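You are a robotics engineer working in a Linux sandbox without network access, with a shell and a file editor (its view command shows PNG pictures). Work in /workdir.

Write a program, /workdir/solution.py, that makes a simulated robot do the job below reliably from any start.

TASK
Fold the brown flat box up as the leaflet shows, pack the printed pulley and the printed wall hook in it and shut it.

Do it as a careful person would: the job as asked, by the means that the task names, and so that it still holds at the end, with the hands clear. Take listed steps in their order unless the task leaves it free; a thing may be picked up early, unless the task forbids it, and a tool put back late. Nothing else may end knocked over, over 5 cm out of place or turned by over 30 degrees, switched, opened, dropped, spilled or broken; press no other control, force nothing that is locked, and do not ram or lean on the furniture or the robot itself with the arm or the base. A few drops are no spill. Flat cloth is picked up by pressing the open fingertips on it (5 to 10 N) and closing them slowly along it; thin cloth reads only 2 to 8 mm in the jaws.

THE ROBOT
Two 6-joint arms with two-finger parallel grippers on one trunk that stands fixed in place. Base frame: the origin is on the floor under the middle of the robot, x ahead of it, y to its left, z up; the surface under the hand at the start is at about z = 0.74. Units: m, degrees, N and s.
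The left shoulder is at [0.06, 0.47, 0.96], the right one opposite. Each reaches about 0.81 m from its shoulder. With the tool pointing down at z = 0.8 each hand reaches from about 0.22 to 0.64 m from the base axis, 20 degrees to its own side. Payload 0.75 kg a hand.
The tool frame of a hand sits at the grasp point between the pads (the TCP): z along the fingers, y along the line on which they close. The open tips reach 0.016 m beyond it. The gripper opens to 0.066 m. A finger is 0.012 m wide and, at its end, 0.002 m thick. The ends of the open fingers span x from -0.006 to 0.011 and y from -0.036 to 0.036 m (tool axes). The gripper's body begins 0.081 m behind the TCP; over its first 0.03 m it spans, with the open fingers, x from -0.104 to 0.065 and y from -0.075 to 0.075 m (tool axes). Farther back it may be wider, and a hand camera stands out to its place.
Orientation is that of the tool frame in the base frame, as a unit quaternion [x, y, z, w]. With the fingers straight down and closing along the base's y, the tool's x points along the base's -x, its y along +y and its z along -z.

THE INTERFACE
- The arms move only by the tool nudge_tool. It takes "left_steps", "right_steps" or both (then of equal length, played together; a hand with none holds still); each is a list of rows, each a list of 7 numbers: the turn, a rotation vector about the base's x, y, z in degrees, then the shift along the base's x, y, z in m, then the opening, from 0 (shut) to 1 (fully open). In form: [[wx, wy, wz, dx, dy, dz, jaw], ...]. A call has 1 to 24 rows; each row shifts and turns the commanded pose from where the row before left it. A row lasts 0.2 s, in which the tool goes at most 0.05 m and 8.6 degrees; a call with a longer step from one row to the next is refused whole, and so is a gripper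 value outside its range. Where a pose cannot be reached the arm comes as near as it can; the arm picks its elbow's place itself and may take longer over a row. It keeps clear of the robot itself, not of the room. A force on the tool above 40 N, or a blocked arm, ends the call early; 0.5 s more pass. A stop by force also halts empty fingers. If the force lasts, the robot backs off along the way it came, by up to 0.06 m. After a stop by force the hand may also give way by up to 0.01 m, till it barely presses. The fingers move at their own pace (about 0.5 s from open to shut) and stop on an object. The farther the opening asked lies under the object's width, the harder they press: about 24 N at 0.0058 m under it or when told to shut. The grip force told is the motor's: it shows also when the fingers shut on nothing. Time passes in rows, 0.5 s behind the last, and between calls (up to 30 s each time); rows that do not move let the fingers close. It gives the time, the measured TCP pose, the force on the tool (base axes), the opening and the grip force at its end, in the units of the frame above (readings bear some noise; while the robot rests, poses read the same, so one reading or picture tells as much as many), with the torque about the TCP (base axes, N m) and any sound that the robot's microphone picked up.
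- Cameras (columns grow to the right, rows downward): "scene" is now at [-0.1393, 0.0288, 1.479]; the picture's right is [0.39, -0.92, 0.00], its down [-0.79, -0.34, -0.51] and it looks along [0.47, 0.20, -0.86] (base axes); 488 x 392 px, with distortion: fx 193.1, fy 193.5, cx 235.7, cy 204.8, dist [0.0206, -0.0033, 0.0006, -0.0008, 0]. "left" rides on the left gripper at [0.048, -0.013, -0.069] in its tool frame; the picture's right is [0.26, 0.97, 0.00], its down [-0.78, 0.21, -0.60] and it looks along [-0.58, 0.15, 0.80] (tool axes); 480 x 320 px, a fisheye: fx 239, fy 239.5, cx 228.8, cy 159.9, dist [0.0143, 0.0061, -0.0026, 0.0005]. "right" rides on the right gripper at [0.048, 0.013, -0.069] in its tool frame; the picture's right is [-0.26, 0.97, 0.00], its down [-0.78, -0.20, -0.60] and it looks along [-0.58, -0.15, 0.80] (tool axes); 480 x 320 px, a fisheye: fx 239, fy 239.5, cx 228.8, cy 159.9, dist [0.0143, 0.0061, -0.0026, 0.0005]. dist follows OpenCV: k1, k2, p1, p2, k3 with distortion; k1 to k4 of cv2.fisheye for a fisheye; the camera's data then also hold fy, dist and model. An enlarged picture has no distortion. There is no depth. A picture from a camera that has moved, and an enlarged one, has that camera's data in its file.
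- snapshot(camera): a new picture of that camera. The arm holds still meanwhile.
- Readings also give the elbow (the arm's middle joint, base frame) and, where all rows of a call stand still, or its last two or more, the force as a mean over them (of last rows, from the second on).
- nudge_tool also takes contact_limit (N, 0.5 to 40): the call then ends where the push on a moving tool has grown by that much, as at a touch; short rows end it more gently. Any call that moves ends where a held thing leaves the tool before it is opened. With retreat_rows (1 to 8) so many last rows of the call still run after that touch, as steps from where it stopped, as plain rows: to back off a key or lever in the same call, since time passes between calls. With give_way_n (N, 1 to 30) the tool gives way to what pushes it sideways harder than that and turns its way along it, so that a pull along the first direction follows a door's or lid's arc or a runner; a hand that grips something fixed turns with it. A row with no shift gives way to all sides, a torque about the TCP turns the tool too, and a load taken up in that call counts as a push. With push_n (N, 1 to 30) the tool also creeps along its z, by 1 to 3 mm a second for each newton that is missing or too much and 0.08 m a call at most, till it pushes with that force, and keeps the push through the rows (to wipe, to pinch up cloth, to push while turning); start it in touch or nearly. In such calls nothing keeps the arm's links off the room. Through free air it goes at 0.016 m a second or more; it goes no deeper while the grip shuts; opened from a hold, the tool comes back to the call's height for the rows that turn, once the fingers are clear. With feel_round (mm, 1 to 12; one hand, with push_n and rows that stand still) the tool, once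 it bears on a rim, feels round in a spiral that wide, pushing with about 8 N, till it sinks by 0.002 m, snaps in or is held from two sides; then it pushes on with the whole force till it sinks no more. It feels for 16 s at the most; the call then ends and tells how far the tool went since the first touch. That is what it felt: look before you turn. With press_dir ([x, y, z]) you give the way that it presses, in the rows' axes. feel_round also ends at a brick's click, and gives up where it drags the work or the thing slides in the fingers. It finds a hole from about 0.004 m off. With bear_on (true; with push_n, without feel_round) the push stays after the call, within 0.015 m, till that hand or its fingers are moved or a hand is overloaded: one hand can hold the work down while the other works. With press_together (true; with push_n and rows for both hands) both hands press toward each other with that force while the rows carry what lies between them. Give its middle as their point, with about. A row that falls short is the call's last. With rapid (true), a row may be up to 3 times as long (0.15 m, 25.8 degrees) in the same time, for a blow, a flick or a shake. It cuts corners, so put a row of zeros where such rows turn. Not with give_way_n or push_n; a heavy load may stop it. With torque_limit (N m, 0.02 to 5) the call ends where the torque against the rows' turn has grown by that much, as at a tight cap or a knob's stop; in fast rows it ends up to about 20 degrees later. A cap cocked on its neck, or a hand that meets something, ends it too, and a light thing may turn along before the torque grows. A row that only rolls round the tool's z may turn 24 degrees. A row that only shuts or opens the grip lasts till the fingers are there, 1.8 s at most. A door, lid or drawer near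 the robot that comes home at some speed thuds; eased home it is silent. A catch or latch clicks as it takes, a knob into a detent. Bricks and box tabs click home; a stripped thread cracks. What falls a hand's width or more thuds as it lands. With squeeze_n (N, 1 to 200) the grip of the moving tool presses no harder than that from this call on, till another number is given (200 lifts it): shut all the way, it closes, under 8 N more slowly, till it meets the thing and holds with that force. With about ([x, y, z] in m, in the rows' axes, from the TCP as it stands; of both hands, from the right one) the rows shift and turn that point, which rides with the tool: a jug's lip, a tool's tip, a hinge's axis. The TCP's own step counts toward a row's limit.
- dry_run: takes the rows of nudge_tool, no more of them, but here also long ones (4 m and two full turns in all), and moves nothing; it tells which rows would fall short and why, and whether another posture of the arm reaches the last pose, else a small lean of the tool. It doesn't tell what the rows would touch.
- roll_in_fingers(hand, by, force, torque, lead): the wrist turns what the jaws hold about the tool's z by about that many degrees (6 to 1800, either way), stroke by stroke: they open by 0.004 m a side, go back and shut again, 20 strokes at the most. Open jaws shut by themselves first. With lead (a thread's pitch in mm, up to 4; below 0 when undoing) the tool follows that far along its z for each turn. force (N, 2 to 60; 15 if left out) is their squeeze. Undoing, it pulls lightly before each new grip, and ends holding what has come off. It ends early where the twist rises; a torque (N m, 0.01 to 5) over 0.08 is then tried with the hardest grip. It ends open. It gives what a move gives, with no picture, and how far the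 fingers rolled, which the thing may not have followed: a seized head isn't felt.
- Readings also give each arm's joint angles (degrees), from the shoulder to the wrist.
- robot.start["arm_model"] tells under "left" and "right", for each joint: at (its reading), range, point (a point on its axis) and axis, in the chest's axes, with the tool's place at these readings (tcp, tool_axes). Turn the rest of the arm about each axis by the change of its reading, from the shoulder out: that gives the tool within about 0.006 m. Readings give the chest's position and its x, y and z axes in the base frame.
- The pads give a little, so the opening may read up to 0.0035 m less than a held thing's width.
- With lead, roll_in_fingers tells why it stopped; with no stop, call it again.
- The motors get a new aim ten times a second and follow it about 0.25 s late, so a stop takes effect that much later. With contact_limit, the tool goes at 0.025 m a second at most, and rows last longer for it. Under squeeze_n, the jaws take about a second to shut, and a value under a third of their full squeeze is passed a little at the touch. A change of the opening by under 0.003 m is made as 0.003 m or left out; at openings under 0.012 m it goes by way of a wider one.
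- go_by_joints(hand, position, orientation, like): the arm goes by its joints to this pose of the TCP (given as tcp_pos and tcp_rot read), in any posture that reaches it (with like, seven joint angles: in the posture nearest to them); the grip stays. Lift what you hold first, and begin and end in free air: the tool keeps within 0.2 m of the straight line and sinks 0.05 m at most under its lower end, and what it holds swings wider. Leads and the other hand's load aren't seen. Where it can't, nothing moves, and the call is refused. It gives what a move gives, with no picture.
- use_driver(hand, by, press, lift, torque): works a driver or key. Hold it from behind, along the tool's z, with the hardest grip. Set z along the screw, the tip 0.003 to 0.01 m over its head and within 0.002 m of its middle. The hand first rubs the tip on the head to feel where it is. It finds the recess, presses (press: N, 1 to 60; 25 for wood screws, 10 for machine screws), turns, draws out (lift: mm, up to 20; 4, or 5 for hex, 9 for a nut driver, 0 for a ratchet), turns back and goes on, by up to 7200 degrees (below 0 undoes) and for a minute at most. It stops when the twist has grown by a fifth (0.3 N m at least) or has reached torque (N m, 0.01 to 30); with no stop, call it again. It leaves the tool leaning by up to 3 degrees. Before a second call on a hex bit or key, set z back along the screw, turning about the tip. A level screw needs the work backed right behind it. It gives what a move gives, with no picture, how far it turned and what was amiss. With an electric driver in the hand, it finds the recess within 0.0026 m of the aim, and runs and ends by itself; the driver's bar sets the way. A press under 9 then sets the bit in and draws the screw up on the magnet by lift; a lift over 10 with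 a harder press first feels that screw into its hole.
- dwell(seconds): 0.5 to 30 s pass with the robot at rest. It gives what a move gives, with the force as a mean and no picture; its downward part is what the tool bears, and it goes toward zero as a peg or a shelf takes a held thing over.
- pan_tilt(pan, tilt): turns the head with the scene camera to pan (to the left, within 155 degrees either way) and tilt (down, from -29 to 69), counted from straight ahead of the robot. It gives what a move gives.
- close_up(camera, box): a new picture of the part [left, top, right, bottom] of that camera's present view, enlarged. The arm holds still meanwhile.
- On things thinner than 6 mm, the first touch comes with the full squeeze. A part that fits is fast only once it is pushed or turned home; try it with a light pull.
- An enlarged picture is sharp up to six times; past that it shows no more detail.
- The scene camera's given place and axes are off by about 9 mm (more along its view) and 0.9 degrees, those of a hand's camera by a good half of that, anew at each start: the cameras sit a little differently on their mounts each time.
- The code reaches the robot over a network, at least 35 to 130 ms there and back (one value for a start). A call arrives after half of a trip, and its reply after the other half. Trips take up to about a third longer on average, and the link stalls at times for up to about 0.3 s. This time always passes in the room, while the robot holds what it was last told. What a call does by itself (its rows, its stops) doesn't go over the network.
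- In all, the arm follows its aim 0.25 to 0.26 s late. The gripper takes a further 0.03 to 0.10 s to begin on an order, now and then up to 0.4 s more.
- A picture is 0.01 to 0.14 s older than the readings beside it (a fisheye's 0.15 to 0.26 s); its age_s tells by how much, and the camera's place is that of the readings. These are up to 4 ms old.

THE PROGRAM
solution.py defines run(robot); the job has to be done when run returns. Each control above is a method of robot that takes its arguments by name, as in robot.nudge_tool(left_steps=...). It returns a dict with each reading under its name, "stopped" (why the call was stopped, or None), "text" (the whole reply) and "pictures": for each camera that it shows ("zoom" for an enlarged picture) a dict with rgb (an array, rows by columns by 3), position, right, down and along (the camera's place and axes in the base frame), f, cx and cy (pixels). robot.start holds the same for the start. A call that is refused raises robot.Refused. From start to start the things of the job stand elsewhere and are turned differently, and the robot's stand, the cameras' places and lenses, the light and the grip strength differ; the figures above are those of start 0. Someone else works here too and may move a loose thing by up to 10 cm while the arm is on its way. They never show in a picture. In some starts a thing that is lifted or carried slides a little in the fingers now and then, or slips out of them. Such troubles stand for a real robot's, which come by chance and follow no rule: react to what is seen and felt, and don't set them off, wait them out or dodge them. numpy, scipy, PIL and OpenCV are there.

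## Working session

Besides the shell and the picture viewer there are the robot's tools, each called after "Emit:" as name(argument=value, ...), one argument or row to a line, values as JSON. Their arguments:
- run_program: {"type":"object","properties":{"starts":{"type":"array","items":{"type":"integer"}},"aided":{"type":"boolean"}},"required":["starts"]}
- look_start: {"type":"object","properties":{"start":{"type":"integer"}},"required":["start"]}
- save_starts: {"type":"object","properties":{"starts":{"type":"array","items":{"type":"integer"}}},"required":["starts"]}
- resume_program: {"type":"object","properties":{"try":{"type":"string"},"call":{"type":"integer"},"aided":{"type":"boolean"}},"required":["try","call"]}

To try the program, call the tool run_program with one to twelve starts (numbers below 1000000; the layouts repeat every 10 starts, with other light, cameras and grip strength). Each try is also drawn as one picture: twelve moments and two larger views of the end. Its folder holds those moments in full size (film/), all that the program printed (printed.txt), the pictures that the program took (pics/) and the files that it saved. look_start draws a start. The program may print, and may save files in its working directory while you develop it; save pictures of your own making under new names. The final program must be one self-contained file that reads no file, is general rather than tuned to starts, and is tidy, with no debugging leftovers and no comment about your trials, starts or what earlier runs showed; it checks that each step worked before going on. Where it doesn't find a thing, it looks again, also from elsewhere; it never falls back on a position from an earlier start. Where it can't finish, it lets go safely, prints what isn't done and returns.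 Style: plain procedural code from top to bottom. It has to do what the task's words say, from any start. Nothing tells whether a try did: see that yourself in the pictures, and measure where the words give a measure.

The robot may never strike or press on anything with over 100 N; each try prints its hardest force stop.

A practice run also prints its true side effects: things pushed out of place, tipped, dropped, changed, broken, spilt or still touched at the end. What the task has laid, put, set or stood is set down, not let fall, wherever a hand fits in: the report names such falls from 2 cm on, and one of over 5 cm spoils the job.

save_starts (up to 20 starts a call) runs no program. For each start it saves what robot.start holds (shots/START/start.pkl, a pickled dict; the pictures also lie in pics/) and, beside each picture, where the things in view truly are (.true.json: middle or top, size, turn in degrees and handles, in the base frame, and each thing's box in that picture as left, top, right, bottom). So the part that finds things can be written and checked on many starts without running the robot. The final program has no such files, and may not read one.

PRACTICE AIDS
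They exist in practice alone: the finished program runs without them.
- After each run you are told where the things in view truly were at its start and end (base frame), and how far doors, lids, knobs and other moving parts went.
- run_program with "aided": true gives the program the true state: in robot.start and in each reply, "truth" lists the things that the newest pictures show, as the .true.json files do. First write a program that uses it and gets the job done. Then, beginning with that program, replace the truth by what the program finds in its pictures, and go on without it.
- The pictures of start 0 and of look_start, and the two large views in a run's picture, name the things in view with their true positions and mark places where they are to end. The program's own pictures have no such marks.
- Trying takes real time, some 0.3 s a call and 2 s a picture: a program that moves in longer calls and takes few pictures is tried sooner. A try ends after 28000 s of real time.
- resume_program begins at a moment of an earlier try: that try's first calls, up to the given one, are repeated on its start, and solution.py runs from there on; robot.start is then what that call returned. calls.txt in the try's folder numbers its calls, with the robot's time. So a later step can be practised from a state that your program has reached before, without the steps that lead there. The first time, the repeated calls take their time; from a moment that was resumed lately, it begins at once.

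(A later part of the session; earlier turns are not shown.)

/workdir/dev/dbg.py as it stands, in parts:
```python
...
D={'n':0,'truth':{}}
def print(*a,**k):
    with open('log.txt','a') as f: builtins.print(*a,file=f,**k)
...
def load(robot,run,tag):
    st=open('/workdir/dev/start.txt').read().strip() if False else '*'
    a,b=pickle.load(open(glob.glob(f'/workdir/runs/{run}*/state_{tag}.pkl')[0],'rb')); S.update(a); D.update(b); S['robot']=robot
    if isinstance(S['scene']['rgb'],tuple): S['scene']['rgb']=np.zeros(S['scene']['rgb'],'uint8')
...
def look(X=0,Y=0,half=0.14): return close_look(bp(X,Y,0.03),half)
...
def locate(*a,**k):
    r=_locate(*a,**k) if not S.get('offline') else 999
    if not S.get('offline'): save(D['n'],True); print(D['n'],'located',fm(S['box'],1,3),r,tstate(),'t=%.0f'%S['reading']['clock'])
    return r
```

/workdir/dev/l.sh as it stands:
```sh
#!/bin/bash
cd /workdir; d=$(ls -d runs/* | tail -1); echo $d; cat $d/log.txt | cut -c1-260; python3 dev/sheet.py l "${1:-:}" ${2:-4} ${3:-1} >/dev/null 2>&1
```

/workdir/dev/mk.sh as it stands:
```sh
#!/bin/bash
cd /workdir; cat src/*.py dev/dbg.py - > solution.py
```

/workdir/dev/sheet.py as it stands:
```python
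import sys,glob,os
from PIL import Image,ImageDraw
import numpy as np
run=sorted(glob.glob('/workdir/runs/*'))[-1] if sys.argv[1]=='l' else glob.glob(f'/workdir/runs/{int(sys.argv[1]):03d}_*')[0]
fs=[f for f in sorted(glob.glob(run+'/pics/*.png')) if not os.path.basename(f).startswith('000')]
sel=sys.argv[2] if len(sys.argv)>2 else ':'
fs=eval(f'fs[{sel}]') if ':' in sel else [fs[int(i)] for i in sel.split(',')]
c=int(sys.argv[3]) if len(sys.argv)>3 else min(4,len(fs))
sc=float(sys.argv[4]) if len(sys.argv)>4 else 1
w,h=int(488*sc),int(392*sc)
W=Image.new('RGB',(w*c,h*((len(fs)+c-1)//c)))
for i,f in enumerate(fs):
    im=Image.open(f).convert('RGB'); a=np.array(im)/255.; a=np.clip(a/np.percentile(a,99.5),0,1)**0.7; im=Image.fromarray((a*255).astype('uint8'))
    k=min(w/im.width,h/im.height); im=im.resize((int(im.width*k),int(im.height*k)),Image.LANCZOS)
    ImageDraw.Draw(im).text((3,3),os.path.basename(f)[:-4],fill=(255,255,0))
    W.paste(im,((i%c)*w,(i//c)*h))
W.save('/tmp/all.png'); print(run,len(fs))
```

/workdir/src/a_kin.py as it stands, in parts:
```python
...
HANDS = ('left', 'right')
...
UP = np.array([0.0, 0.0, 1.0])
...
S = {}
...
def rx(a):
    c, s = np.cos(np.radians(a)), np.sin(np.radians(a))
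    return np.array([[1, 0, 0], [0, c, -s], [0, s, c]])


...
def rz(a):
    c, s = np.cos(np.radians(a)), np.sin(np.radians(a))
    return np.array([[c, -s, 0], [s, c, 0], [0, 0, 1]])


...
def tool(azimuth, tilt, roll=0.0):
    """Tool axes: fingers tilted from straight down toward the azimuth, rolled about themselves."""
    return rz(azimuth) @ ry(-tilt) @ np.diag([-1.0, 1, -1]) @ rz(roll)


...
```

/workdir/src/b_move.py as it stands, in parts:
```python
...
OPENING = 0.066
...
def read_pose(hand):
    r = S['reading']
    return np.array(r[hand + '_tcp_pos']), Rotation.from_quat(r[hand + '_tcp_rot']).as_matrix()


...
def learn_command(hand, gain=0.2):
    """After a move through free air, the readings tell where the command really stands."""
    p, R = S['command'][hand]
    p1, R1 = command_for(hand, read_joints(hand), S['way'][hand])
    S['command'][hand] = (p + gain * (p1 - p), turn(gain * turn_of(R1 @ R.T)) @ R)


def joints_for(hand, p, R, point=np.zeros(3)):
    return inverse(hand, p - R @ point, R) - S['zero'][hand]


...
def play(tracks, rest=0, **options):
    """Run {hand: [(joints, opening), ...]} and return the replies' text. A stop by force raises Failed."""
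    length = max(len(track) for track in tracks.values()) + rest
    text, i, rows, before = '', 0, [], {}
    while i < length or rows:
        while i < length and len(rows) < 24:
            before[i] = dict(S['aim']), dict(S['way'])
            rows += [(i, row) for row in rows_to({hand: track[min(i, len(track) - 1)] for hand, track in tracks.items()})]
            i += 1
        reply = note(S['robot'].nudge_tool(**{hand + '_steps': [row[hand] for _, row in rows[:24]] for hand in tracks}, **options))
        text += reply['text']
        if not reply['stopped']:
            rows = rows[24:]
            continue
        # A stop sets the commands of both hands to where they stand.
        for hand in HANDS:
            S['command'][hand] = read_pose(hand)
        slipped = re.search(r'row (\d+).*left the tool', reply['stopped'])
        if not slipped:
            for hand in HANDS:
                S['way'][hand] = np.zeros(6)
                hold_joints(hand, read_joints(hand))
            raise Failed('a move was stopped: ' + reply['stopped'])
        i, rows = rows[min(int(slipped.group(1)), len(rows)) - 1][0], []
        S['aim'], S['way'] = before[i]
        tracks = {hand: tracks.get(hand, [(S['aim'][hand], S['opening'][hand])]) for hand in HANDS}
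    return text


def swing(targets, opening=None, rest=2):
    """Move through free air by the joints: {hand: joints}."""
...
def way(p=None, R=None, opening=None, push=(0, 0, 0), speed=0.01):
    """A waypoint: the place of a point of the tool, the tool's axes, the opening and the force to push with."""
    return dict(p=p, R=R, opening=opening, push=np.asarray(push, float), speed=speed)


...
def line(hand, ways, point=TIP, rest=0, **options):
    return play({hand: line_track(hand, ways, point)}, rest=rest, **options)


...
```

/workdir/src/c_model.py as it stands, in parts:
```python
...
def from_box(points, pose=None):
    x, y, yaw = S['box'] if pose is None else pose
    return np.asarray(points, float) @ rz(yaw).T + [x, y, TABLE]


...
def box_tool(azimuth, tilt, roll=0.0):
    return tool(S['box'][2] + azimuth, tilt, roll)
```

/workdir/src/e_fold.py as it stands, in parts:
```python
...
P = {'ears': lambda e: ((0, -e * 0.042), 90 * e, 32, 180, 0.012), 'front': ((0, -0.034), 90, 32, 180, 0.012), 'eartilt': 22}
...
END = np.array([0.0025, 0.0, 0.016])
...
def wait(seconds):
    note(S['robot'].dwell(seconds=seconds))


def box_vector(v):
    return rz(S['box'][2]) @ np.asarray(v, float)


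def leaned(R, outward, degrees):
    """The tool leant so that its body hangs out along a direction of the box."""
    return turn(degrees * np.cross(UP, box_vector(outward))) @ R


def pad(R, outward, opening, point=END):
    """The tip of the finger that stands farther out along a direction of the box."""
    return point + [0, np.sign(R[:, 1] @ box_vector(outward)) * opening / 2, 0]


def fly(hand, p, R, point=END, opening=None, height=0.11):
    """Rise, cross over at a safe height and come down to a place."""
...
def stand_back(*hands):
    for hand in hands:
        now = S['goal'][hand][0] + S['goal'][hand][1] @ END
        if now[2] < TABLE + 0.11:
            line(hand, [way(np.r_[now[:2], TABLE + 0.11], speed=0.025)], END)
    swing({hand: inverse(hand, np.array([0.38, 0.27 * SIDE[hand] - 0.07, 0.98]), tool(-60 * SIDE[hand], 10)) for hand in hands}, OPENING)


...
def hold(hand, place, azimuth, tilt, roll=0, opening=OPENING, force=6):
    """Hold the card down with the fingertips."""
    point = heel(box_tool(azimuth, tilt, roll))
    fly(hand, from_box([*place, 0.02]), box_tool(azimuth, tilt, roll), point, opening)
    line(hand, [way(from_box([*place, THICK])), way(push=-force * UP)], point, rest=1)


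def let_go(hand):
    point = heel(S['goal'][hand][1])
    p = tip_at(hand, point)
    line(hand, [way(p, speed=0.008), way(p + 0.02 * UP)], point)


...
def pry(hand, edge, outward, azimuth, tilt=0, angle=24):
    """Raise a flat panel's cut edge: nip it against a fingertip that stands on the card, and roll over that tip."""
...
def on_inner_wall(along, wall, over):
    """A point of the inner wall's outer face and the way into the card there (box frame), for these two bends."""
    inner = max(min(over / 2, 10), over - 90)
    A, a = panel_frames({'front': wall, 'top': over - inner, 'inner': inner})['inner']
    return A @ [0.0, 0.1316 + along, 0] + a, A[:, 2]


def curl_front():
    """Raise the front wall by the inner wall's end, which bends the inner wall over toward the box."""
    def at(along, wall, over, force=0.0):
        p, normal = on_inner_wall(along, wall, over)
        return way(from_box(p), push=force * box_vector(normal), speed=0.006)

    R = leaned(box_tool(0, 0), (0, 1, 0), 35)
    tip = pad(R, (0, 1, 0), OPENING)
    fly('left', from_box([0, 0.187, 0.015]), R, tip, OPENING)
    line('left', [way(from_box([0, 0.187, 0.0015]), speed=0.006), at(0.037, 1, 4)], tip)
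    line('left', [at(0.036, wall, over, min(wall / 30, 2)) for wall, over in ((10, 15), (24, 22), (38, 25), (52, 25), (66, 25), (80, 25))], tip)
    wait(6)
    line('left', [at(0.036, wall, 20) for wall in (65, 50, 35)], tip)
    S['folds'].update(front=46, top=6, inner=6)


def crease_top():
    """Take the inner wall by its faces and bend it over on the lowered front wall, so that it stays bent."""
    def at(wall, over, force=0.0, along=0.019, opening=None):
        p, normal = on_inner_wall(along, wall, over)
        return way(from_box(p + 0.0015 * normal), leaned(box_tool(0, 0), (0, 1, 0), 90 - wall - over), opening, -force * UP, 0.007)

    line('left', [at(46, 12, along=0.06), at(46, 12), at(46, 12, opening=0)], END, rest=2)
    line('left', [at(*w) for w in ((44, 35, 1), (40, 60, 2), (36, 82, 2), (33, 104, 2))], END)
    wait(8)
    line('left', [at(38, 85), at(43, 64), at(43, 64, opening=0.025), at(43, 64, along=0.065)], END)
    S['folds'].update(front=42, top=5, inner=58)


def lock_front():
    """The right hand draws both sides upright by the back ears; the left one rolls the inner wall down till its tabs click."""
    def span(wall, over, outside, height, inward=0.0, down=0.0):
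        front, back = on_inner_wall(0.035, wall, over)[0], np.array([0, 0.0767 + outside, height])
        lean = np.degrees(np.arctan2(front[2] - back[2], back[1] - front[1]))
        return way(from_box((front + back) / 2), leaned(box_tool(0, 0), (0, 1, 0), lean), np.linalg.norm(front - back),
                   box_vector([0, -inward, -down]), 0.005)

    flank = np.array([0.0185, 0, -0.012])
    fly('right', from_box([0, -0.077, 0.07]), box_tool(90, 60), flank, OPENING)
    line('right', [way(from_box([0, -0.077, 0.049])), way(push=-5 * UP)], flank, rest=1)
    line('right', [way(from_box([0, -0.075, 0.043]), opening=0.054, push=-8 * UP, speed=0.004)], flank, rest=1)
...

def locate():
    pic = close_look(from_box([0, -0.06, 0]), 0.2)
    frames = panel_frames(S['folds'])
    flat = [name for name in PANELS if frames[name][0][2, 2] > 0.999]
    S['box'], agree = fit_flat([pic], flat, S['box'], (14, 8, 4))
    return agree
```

Emit:
resume_program(
  try="034_start6",
  call=241,
  aided=true,
)

```text
start 6: the program ran to its end; ended at 482 s after 10 calls; force stops 0; side effects: print box right back ear is still touched; print box left back ear is still touched; picture: runs/038_start6/film.png
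truly, at the start (base frame, m): brown flat box middle [0.434, 0.014, 0.741], turned 170.0 degrees; printed pulley middle [0.653, 0.134, 0.749], turned 99.0 degrees; brown flat box inside top [0.434, 0.012, 0.743], turned 170.0 degrees; printed wall hook middle [0.566, -0.216, 0.749], turned -100.0 degrees; brown flat box lid middle [0.4, -0.18, 0.741], turned to 0.0 degrees (shut 90.0, open 0.0); brown flat box lid flap middle [0.384, -0.269, 0.741], turned to 0.0 degrees (shut 90.0, open 0.0); brown flat box right lid wing middle [0.306, -0.166, 0.741], turned to 0.0 degrees (shut 90.0, open 0.0); planet gear middle [0.385, 0.695, 0.752], turned 101.0 degrees; brown flat box left lid wing middle [0.494, -0.199, 0.741], turned to 0.0 degrees (shut 90.0, open 0.0); brown flat box back wall middle [0.417, -0.086, 0.741], turned to -0.0 degrees (shut 90.0, open 0.0); planet gear middle [0.41, 0.772, 0.752], turned 112.0 degrees; brown flat box right back ear middle [0.313, -0.067, 0.741], turned to 0.0 degrees (shut 90.0, open 0.0); brown flat box left back ear middle [0.521, -0.103, 0.741], turned to 0.0 degrees (shut 90.0, open 0.0); sun gear middle [0.385, 0.535, 0.769], turned -83.0 degrees; brown flat box right side middle [0.33, 0.032, 0.741], turned to -0.0 degrees (shut 90.0, open 0.0); ring gear middle [0.56, 0.715, 0.748], turned -90.0 degrees
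truly, at the end (base frame, m): brown flat box middle [0.429, 0.071, 0.741], turned -180.0 degrees; printed pulley middle [0.653, 0.134, 0.749], turned 99.0 degrees; brown flat box inside top [0.429, 0.069, 0.743], turned -180.0 degrees; printed wall hook middle [0.566, -0.216, 0.749], turned -100.0 degrees; brown flat box inner wall middle [0.429, 0.141, 0.768], turned to 106.8 degrees (shut 90.0, open 0.0); brown flat box front wall middle [0.429, 0.148, 0.766], turned to 89.7 degrees (shut 90.0, open 0.0); brown flat box wall top middle [0.429, 0.144, 0.791], turned to 72.0 degrees (shut 90.0, open 0.0); brown flat box left front ear middle [0.482, 0.144, 0.766], turned to 89.6 degrees (shut 90.0, open 0.0); brown flat box right back ear middle [0.375, -0.001, 0.765], turned to 92.2 degrees (shut 90.0, open 0.0); brown flat box left back ear middle [0.484, -0.001, 0.765], turned to 91.5 degrees (shut 90.0, open 0.0); brown flat box back wall middle [0.429, -0.03, 0.742], turned to 0.1 degrees (shut 90.0, open 0.0); brown flat box right side middle [0.348, 0.071, 0.766], turned to 91.2 degrees (shut 90.0, open 0.0); brown flat box left side middle [0.511, 0.071, 0.766], turned to 90.0 degrees (shut 90.0, open 0.0); brown flat box lid middle [0.43, -0.125, 0.742], turned to -0.1 degrees (shut 90.0, open 0.0); brown flat box right lid wing middle [0.334, -0.128, 0.742], turned to 0.7 degrees (shut 90.0, open 0.0); brown flat box left lid wing middle [0.525, -0.128, 0.742], turned to 0.4 degrees (shut 90.0, open 0.0)
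truly, parts that move: brown flat box lid turns from 90 (shut) to 0 (open) degrees: 0 at the start, -0.1 to 0 on the way, -0.1 at the end; brown flat box lid flap turns from 90 (shut) to 0 (open) degrees: 0 at the start, 0 to 0 on the way, 0 at the end; brown flat box right lid wing turns from 90 (shut) to 0 (open) degrees: 0 at the start, 0 to 0.7 on the way, 0.7 at the end; brown flat box left lid wing turns from 90 (shut) to 0 (open) degrees: 0 at the start, 0 to 0.4 on the way, 0.4 at the end; brown flat box back wall turns from 90 (shut) to 0 (open) degrees: -0 at the start, -0 to 0.5 on the way, 0.1 at the end; brown flat box right back ear turns from 90 (shut) to 0 (open) degrees: 0 at the start, 0 to 92.2 on the way, 92.2 at the end; brown flat box left back ear turns from 90 (shut) to 0 (open) degrees: 0 at the start, 0 to 91.5 on the way, 91.5 at the end; brown flat box right side turns from 90 (shut) to 0 (open) degrees: -0 at the start, -0 to 91.8 on the way, 91.2 at the end
```

```bash
cd /workdir; dev/l.sh ":" 4 0.8
```

```text
runs/038_start6
   ! 242 ['stopped in row 3 (left hand): the held thing left the tool; the commanded pose is now the ']
243 run:0 l [-1 66 17] e [-1 -2 -2] F [-5 4 0] g27/1 box [3 1 1] -0/0 sN=91.6 sF=91.0 bF=89 F=89.2 T=75.5 I=77.9
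244 run:0 l [-2 69 18] e [-2 -3 0] F [14 -16 -7] g16/4 box [3 -1 2] -0/0 sN=91.6 sF=91.0 bN=92 bF=91 F=88.9 T=76.2 I=93.1
245 run:0 l [-1 72 17] e [-1 -2 0] F [1 -4 9] g8/14 box [3 -1 1] -0/0 sN=91.8 sF=91.0 F=90.0 T=69.7 I=110.3
246 run:0 l [-1 72 17] e [-1 -2 0] F [6 -8 17] g9/15 box [3 -1 1] -0/0 sN=91.8 sF=91.0 F=90.0 T=70.0 I=110.1
247 run:0 l [-1 72 17] e [-1 -2 0] F [3 -4 20] g9/15 box [3 -1 1] -0/0 sN=91.8 sF=91.0 F=90.0 T=70.4 I=109.7
248 run:0 r [0 -71 38] e [0 3 0] F [-1 1 2] g43/0 box [3 -1 1] -0/0 sN=91.6 sF=90.5 F=90.0 T=70.7 I=109.4
249 run:0 l [-1 72 17] e [-1 -2 -0] F [1 -3 20] g9/15 box [3 -1 1] -0/0 sN=91.4 sF=90.2 F=89.9 T=71.4 I=108.7
251 run:0 l [3 72 18] e [3 -1 1] F [-1 -0 -8] g30/0 box [3 -1 1] -0/0 sN=91.2 sF=90.0 F=89.7 T=72.0 I=106.8
```

```bash
cd /workdir; dev/mk.sh <<'EOF'
def run(robot):
    load(robot,'038_start6',251)
    try:
        D['film']=[]; D['ang']='sN sF F T I'
        flank = np.array([0.0185, 0, -0.012])
        line('left', [way(from_box([0, 0.0735, 0.075]))], END)
        look(0,0.06,0.06)
        print([joints_for('left',from_box([0,0.0705,0.06]),box_tool(a,0),END) for a in (90,-90)])
        line('left', [way(from_box([0, 0.0705, 0.07]),box_tool(-90,0),0.05,speed=0.015)], END)
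        line('left', [way(from_box([0, 0.0705, 0.052]),speed=0.005)], END)
        for f in (5,10,15,20):
            line('left', [way(push=-f*UP)], END, rest=3)
        look(0,0.06,0.06)
        line('left', [way(push=0*UP),way(from_box([0, 0.0705, 0.07]))], END)
        line('right',[way(opening=0.05,push=-3*UP,speed=0.004)],flank)
        let_go('right'); stand_back(*HANDS)
        locate(); wait(20); locate()
    except Failed as e: print('FAILED',e); look()
EOF
```

```text
(no output)
```

Emit:
resume_program(
  try="038_start6",
  call=251,
  aided=true,
)

```text
start 6: the program ran to its end; ended at 527 s after 18 calls; force stops 0; side effects: none; picture: runs/039_start6/film.png
truly, at the start (base frame, m): brown flat box middle [0.434, 0.014, 0.741], turned 170.0 degrees; printed pulley middle [0.653, 0.134, 0.749], turned 99.0 degrees; brown flat box inside top [0.434, 0.012, 0.743], turned 170.0 degrees; printed wall hook middle [0.566, -0.216, 0.749], turned -100.0 degrees; brown flat box lid middle [0.4, -0.18, 0.741], turned to 0.0 degrees (shut 90.0, open 0.0); brown flat box lid flap middle [0.384, -0.269, 0.741], turned to 0.0 degrees (shut 90.0, open 0.0); brown flat box right lid wing middle [0.306, -0.166, 0.741], turned to 0.0 degrees (shut 90.0, open 0.0); planet gear middle [0.385, 0.695, 0.752], turned 101.0 degrees; brown flat box left lid wing middle [0.494, -0.199, 0.741], turned to 0.0 degrees (shut 90.0, open 0.0); brown flat box back wall middle [0.417, -0.086, 0.741], turned to -0.0 degrees (shut 90.0, open 0.0); planet gear middle [0.41, 0.772, 0.752], turned 112.0 degrees; brown flat box right back ear middle [0.313, -0.067, 0.741], turned to 0.0 degrees (shut 90.0, open 0.0); brown flat box left back ear middle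 [0.521, -0.103, 0.741], turned to 0.0 degrees (shut 90.0, open 0.0); sun gear middle [0.385, 0.535, 0.769], turned -83.0 degrees; brown flat box right side middle [0.33, 0.032, 0.741], turned to -0.0 degrees (shut 90.0, open 0.0); ring gear middle [0.56, 0.715, 0.748], turned -90.0 degrees
truly, at the end (base frame, m): brown flat box middle [0.429, 0.071, 0.741], turned -180.0 degrees; printed pulley middle [0.653, 0.134, 0.749], turned 99.0 degrees; brown flat box inside top [0.429, 0.07, 0.743], turned -180.0 degrees; printed wall hook middle [0.566, -0.216, 0.749], turned -100.0 degrees; brown flat box wall top middle [0.429, 0.145, 0.79], turned to 83.6 degrees (shut 90.0, open 0.0); brown flat box front wall middle [0.429, 0.148, 0.766], turned to 89.4 degrees (shut 90.0, open 0.0); brown flat box inner wall middle [0.429, 0.141, 0.767], turned to 95.4 degrees (shut 90.0, open 0.0); brown flat box right side middle [0.348, 0.071, 0.766], turned to 90.6 degrees (shut 90.0, open 0.0); folded teal t-shirt middle [0.392, -0.515, 0.771], turned -89.0 degrees; brown flat box lid flap middle [0.43, -0.216, 0.742], turned to 0.4 degrees (shut 90.0, open 0.0); brown flat box left side middle [0.511, 0.071, 0.766], turned to 89.7 degrees (shut 90.0, open 0.0); folded teal t-shirt middle [0.395, -0.511, 0.75], turned -91.0 degrees; gear crank middle [0.445, 0.372, 0.754], turned -90.0 degrees; brown flat box right back ear middle [0.375, -0.005, 0.765], turned to 82.6 degrees (shut 90.0, open 0.0); brown flat box left back ear middle [0.484, -0.005, 0.766], turned to 84.1 degrees (shut 90.0, open 0.0); brown flat box right lid wing middle [0.334, -0.128, 0.742], turned to 0.7 degrees (shut 90.0, open 0.0)
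truly, parts that move: brown flat box lid turns from 90 (shut) to 0 (open) degrees: 0 at the start, -0.1 to 0 on the way, -0 at the end; brown flat box lid flap turns from 90 (shut) to 0 (open) degrees: 0 at the start, 0 to 0.4 on the way, 0.4 at the end; brown flat box right lid wing turns from 90 (shut) to 0 (open) degrees: 0 at the start, 0 to 0.7 on the way, 0.7 at the end; brown flat box left lid wing turns from 90 (shut) to 0 (open) degrees: 0 at the start, 0 to 0.3 on the way, 0.3 at the end; brown flat box back wall turns from 90 (shut) to 0 (open) degrees: -0 at the start, -0 to 0.5 on the way, 0 at the end; brown flat box right back ear turns from 90 (shut) to 0 (open) degrees: 0 at the start, 0 to 92.2 on the way, 82.6 at the end; brown flat box left back ear turns from 90 (shut) to 0 (open) degrees: 0 at the start, 0 to 91.5 on the way, 84.1 at the end; brown flat box right side turns from 90 (shut) to 0 (open) degrees: -0 at the start, -0 to 91.8 on the way, 90.6 at the end
```

```bash
cd /workdir; dev/l.sh ":" 4 0.9
```

```text
runs/039_start6
252 run:0 l [5 71 82] e [5 -2 7] F [0 1 -8] g30/0 box [3 -1 1] -0/0 sN=91.0 sF=89.8 F=89.7 T=72.0 I=106.8
[array([ -41.044 ,   36.8033,   82.4222,   -1.4231,   60.4791, -132.4201]), array([-41.4783,  37.3811,  81.338 ,  -1.4231,  60.9855,  47.1457])]
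254 run:0 l [4 67 80] e [4 -3 10] F [-11 9 1] g50/0 box [3 -1 1] -0/0 sN=90.8 sF=89.5 F=89.7 T=72.0 I=106.8
255 run:0 l [4 66 63] e [4 -4 11] F [2 0 5] g50/0 box [3 -1 1] -0/0 sN=90.8 sF=89.5 F=89.7 T=72.0 I=106.8
256 run:0 l [-0 69 53] e [-0 -1 1] F [-4 3 6] g50/0 box [3 -1 1] -0/0 sN=90.8 sF=89.5 F=89.7 T=72.0 I=106.8
   ! 257 ['heard: click, click']
257 run:0 l [0 69 52] e [0 -1 -0] F [-4 3 11] g50/1 box [3 -1 1] -0/0 sN=90.7 sF=89.4 F=89.5 T=80.8 I=98.2
258 run:0 l [0 69 52] e [0 -1 -0] F [2 -2 18] g50/1 box [3 -1 1] -0/0 sN=90.7 sF=89.4 F=89.5 T=80.8 I=98.2
259 run:0 l [0 69 51] e [0 -1 -1] F [-3 3 24] g50/1 box [3 -1 1] -0/0 sN=90.7 sF=89.4 F=89.4 T=83.0 I=96.1
261 run:0 l [3 67 78] e [3 -4 8] F [-1 -0 -8] g50/0 box [4 -1 1] -0/0 sN=90.7 sF=89.4 bN=83 F=89.4 T=83.6 I=95.4
262 run:0 r [2 -70 42] e [2 4 4] F [5 6 -9] g50/0 box [3 -1 1] -0/0 sN=90.6 sF=89.7 bF=84 F=89.4 T=83.6 I=95.4
267 located [0.426 0.070 -0.083] 64 box [3 1 1] 0/0 sN=91 sF=90 fN=90 fF=90 bN=83 bF=84 F=89 T=84 I=95 t=506
269 located [0.426 0.070 0.004] 67 box [3 1 1] -0/0 sN=91 sF=90 fN=90 fF=90 bN=83 bF=84 F=89 T=84 I=95 t=527
```

View /tmp/all.png

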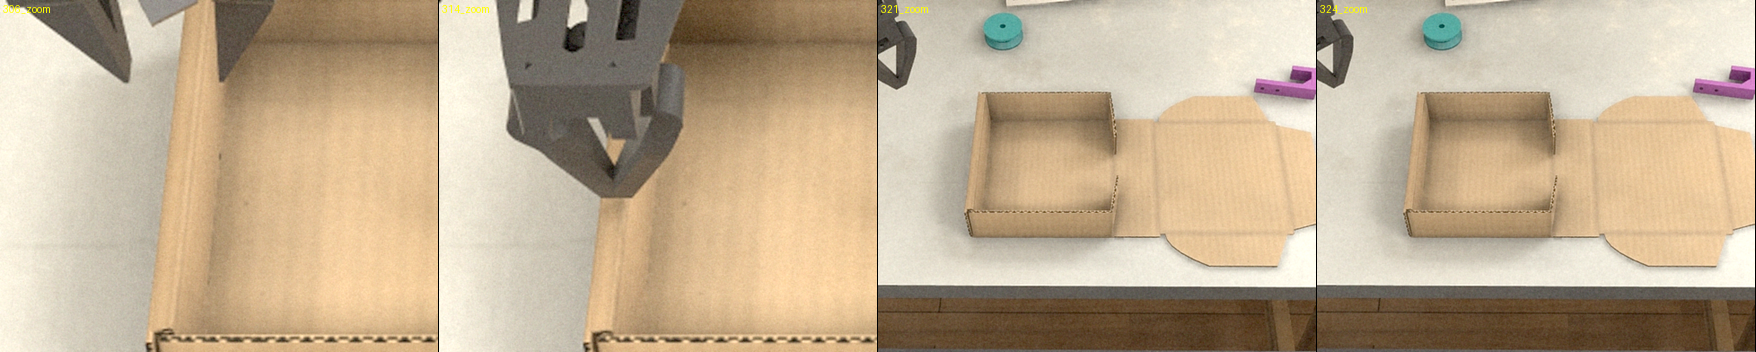

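```bash
cd /workdir; python3 - <<'EOF'
s=open('src/e_fold.py').read()
a=s.index('def curl_front():'); b=s.index('def locate():')
s=s[:a]+'''def curl_front():
    """Raise the front wall by the inner wall's end, and bend the two creases at its top in."""
    def at(along, wall, over, force=0.0):
        p, normal = on_inner_wall(along, wall, over)
        return way(from_box(p), push=force * box_vector(normal), speed=0.006)

    R = leaned(box_tool(0, 0), (0, 1, 0), 35)
    tip = pad(R, (0, 1, 0), OPENING)
    fly('left', from_box([0, 0.187, 0.015]), R, tip, OPENING)
    line('left', [way(from_box([0, 0.187, 0.0015]), speed=0.006), at(0.037, 1, 4)], tip)
    line('left', [at(0.036, *w) for w in ((10, 15, 0.3), (24, 22, 0.8), (38, 25, 1.3), (52, 25, 1.7), (66, 25, 2), (80, 25, 2),
                                          (92, 30, 3), (93, 45, 3.5), (93, 60, 3), (93, 70, 2))], tip)
    wait(6)
    line('left', [at(0.036, 80, 55), at(0.036, 65, 48), at(0.036, 50, 40), at(0.04, 35, 35)], tip)
    S['folds'].update(front=54, top=20, inner=18)


def lock_front():
    """The right hand draws both sides upright by the back ears; the left one rolls the inner wall down till its tabs click."""
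    def span(wall, over, outside, height, inward, down):
        front, back = on_inner_wall(0.035, wall, over)[0], np.array([0, 0.0767 + outside, height])
        lean = np.degrees(np.arctan2(front[2] - back[2], back[1] - front[1]))
        return way(from_box((front + back) / 2), leaned(box_tool(0, 0), (0, 1, 0), lean), np.linalg.norm(front - back),
                   box_vector([0, -inward, -down]), 0.005)

    flank = np.array([0.0185, 0, -0.012])
    fly('right', from_box([0, -0.077, 0.07]), box_tool(90, 60), flank, OPENING)
    line('right', [way(from_box([0, -0.077, 0.049])), way(push=-5 * UP)], flank, rest=1)
    line('right', [way(from_box([0, -0.075, 0.043]), opening=0.054, push=-8 * UP, speed=0.004)], flank, rest=1)
    first = span(42, 34, 0.092, 0.050, 0, 0)
    fly('left', first['p'], first['R'], END, first['opening'])
    line('left', [span(56, 40, 0.068, 0.054, 0.3, 0), span(70, 45, 0.044, 0.055, 0.8, 0)], END)
    line('right', [way(from_box([0, -0.074, 0.038]), opening=0.041, push=-9 * UP, speed=0.004)], flank, rest=1)
    line('left', [span(*w) for w in ((88, 52, 0.018, 0.048, 1.2, 1), (90, 70, 0.010, 0.037, 1, 2), (90, 92, 0.008, 0.031, 0.5, 3),
                                     (90, 110, 0.008, 0.028, 0, 3), (90, 125, 0.007, 0.025, 0, 3), (90, 140, 0.007, 0.022, 0, 2.5),
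                                     (90, 155, 0.005, 0.019, 0, 2))], END)
    line('left', [way(from_box([0, 0.0725, 0.019]), box_tool(0, 0), 0.015, -2 * UP, 0.004)], END, rest=1)
    line('left', [way(from_box([0, 0.0735, 0.018]), None, 0, -3 * UP, 0.004)], END, rest=2)
    line('left', [way(push=-14 * UP)], END, rest=2)
    line('right', [way(opening=0.0445, push=-8 * UP, speed=0.004)], flank, rest=1)
    line('left', [way(push=-14 * UP)], END, rest=10)
    line('left', [way(opening=0.045, push=-3 * UP), way(from_box([0, 0.0735, 0.075]))], END)
    swing({'left': joints_for('left', from_box([0, 0.0705, 0.07]), box_tool(-90, 0), END)}, 0.05)
    learn_command('left', 0.8)
    text = line('left', [way(from_box([0, 0.0705, 0.052]), speed=0.005), way(push=-18 * UP, speed=0.005)], END, rest=10)
    line('left', [way(from_box([0, 0.0705, 0.07]))], END)
    line('right', [way(opening=0.05, push=-3 * UP, speed=0.004)], flank)
    S['folds'].update(front=90, top=90, inner=90)
    S['folds'].update({side + ' ' + name: 90 for side in ('near', 'far') for name in ('side', 'front ear')})


def fold_front():
    pry('left', (0, 0.178), (0, 1), 0, angle=28)
    stand_back('left')
    locate()
    hold('right', *P['front'], force=8)
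    curl_front()
    let_go('right')
    stand_back(*HANDS)
    locate()
    lock_front()
    let_go('right')
    stand_back(*HANDS)


'''+s[b:]
open('src/e_fold.py','w').write(s)
s=open('src/b_move.py').read()
s=s.replace("""            S['command'][hand] = read_pose(hand)
""","""            S['command'][hand] = read_pose(hand)
            if hand in tracks:
                S['way'][hand] = np.zeros(6)
                learn_command(hand, 0.4)
""")
open('src/b_move.py','w').write(s)
EOF
dev/mk.sh <<'EOF'
def run(robot):
    load(robot,'039_start6',269)
    S['folds'].update(front=90, top=90, inner=90)
    S['folds'].update({side + ' ' + name: 90 for side in ('near', 'far') for name in ('side', 'front ear')})
    try:
        D['film']=[]; D['ang']='bN'
        for h in HANDS: learn_command(h,0.7)
        fly('left',from_box([0,0.0735,0.065]),box_tool(0,0),END,0.04)
        line('left',[way(from_box([0,0.0735,0.02])),way(opening=0),way(push=-4*UP)],END,rest=3)
        s=-1
        def at(angle,force=0,r=0.04):
            along = np.array([-s * np.sin(np.radians(angle)), -np.cos(np.radians(angle)), 0]); n=np.array([-s*np.cos(np.radians(angle)),np.sin(np.radians(angle)),0])
            return way(from_box([s * 0.0815, -0.0735, 0.036] + r * along-0.006*n), push=force*box_vector(n),speed=0.006)
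        fly('right',at(60)['p'],box_tool(150,0),END,0)
        line('right',[at(a) for a in (80,100,120,135)],END); look(0,-0.05,0.1)
        line('right',[at(145,1)],END); look(0,-0.05,0.1)
        line('right',[at(155,2)],END); look(0,-0.05,0.1)
        line('right',[at(165,4)],END); look(0,-0.05,0.1)
        wait(8)
        line('right',[at(a) for a in (135,110,85,65)],END)
        stand_back('right')
        D['ang']='B L P'
        for a in (8,15,22):
            R=rz(S['box'][2])@rx(-a)@tool(0,0); c=np.array([0,0.078,0.0])
            line('left',[way(from_box(c+rx(-a)@([0,0.0735,0.02]-c)),R,push=-3*UP)],END,rest=2)
        look(0,-0.1,0.22)
    except Failed as e: print('FAILED',e); look()
EOF
```

```text
(no output)
```

Emit:
resume_program(
  try="039_start6",
  call=269,
  aided=true,
)

```text
start 6: the program ran to its end; ended at 540 s after 7 calls; force stops 1, the hardest at 40 N; side effects: print box front is still touched; print box inner is still touched; print box right back ear is still touched; picture: runs/040_start6/film.png
truly, at the start (base frame, m): brown flat box middle [0.434, 0.014, 0.741], turned 170.0 degrees; printed pulley middle [0.653, 0.134, 0.749], turned 99.0 degrees; brown flat box inside top [0.434, 0.012, 0.743], turned 170.0 degrees; printed wall hook middle [0.566, -0.216, 0.749], turned -100.0 degrees; brown flat box lid middle [0.4, -0.18, 0.741], turned to 0.0 degrees (shut 90.0, open 0.0); brown flat box lid flap middle [0.384, -0.269, 0.741], turned to 0.0 degrees (shut 90.0, open 0.0); brown flat box right lid wing middle [0.306, -0.166, 0.741], turned to 0.0 degrees (shut 90.0, open 0.0); planet gear middle [0.385, 0.695, 0.752], turned 101.0 degrees; brown flat box left lid wing middle [0.494, -0.199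, 0.741], turned to 0.0 degrees (shut 90.0, open 0.0); brown flat box back wall middle [0.417, -0.086, 0.741], turned to -0.0 degrees (shut 90.0, open 0.0); planet gear middle [0.41, 0.772, 0.752], turned 112.0 degrees; brown flat box right back ear middle [0.313, -0.067, 0.741], turned to 0.0 degrees (shut 90.0, open 0.0); brown flat box left back ear middle [0.521, -0.103, 0.741], turned to 0.0 degrees (shut 90.0, open 0.0); sun gear middle [0.385, 0.535, 0.769], turned -83.0 degrees; brown flat box right side middle [0.33, 0.032, 0.741], turned to -0.0 degrees (shut 90.0, open 0.0); ring gear middle [0.56, 0.715, 0.748], turned -90.0 degrees
truly, at the end (base frame, m): brown flat box middle [0.437, 0.077, 0.741], turned -179.0 degrees; printed pulley middle [0.653, 0.134, 0.749], turned 99.0 degrees; brown flat box inside top [0.437, 0.076, 0.743], turned -179.0 degrees; brown flat box inner wall middle [0.436, 0.147, 0.767], turned to 96.9 degrees (shut 90.0, open 0.0); brown flat box front wall middle [0.436, 0.154, 0.766], turned to 89.6 degrees (shut 90.0, open 0.0); brown flat box wall top middle [0.436, 0.151, 0.79], turned to 83.6 degrees (shut 90.0, open 0.0); brown flat box right back ear middle [0.382, 0.013, 0.765], turned to 111.9 degrees (shut 90.0, open 0.0); brown flat box left front ear middle [0.488, 0.152, 0.766], turned to 89.6 degrees (shut 90.0, open 0.0); brown flat box back wall middle [0.439, -0.024, 0.742], turned to 0.0 degrees (shut 90.0, open 0.0); brown flat box right side middle [0.356, 0.076, 0.766], turned to 90.6 degrees (shut 90.0, open 0.0); brown flat box left back ear middle [0.493, 0.002, 0.766], turned to 83.9 degrees (shut 90.0, open 0.0); brown flat box left side middle [0.519, 0.079, 0.766], turned to 89.7 degrees (shut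 90.0, open 0.0); brown flat box lid middle [0.44, -0.119, 0.742], turned to -0.0 degrees (shut 90.0, open 0.0); brown flat box right lid wing middle [0.345, -0.124, 0.742], turned to 0.7 degrees (shut 90.0, open 0.0); brown flat box left lid wing middle [0.536, -0.12, 0.742], turned to 0.3 degrees (shut 90.0, open 0.0); pin cap middle [0.375, 0.345, 0.746], turned 90.0 degrees
truly, parts that move: brown flat box lid turns from 90 (shut) to 0 (open) degrees: 0 at the start, -0.1 to 0 on the way, -0 at the end; brown flat box lid flap turns from 90 (shut) to 0 (open) degrees: 0 at the start, 0 to 0.4 on the way, 0.4 at the end; brown flat box right lid wing turns from 90 (shut) to 0 (open) degrees: 0 at the start, 0 to 0.7 on the way, 0.7 at the end; brown flat box left lid wing turns from 90 (shut) to 0 (open) degrees: 0 at the start, 0 to 0.4 on the way, 0.3 at the end; brown flat box back wall turns from 90 (shut) to 0 (open) degrees: -0 at the start, -0 to 0.1 on the way, 0 at the end; brown flat box right back ear turns from 90 (shut) to 0 (open) degrees: 0 at the start, 0 to 111.9 on the way, 111.9 at the end; brown flat box left back ear turns from 90 (shut) to 0 (open) degrees: 0 at the start, 0 to 91.5 on the way, 83.9 at the end; brown flat box right side turns from 90 (shut) to 0 (open) degrees: -0 at the start, -0 to 91.2 on the way, 90.6 at the end
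```

```bash
cd /workdir; dev/l.sh ":" 5 0.75
```

```text
runs/040_start6
272 run:0 l [0 72 20] e [0 -2 -0] F [3 -2 12] g8/22 box [4 -1 1] -0/0 bN=82.5 I=97
   ! 275 ['stops so far: 1, the hardest at 40 N', 'stopped in row 10 (right hand): the force on the tool passed its limit at 40 N (the readin']
FAILED a move was stopped: stopped in row 10 (right hand): the force on the tool passed its limit at 40 N (the readings are from after the stop) (hand on the other arm); the commanded pose is now the measured one
```

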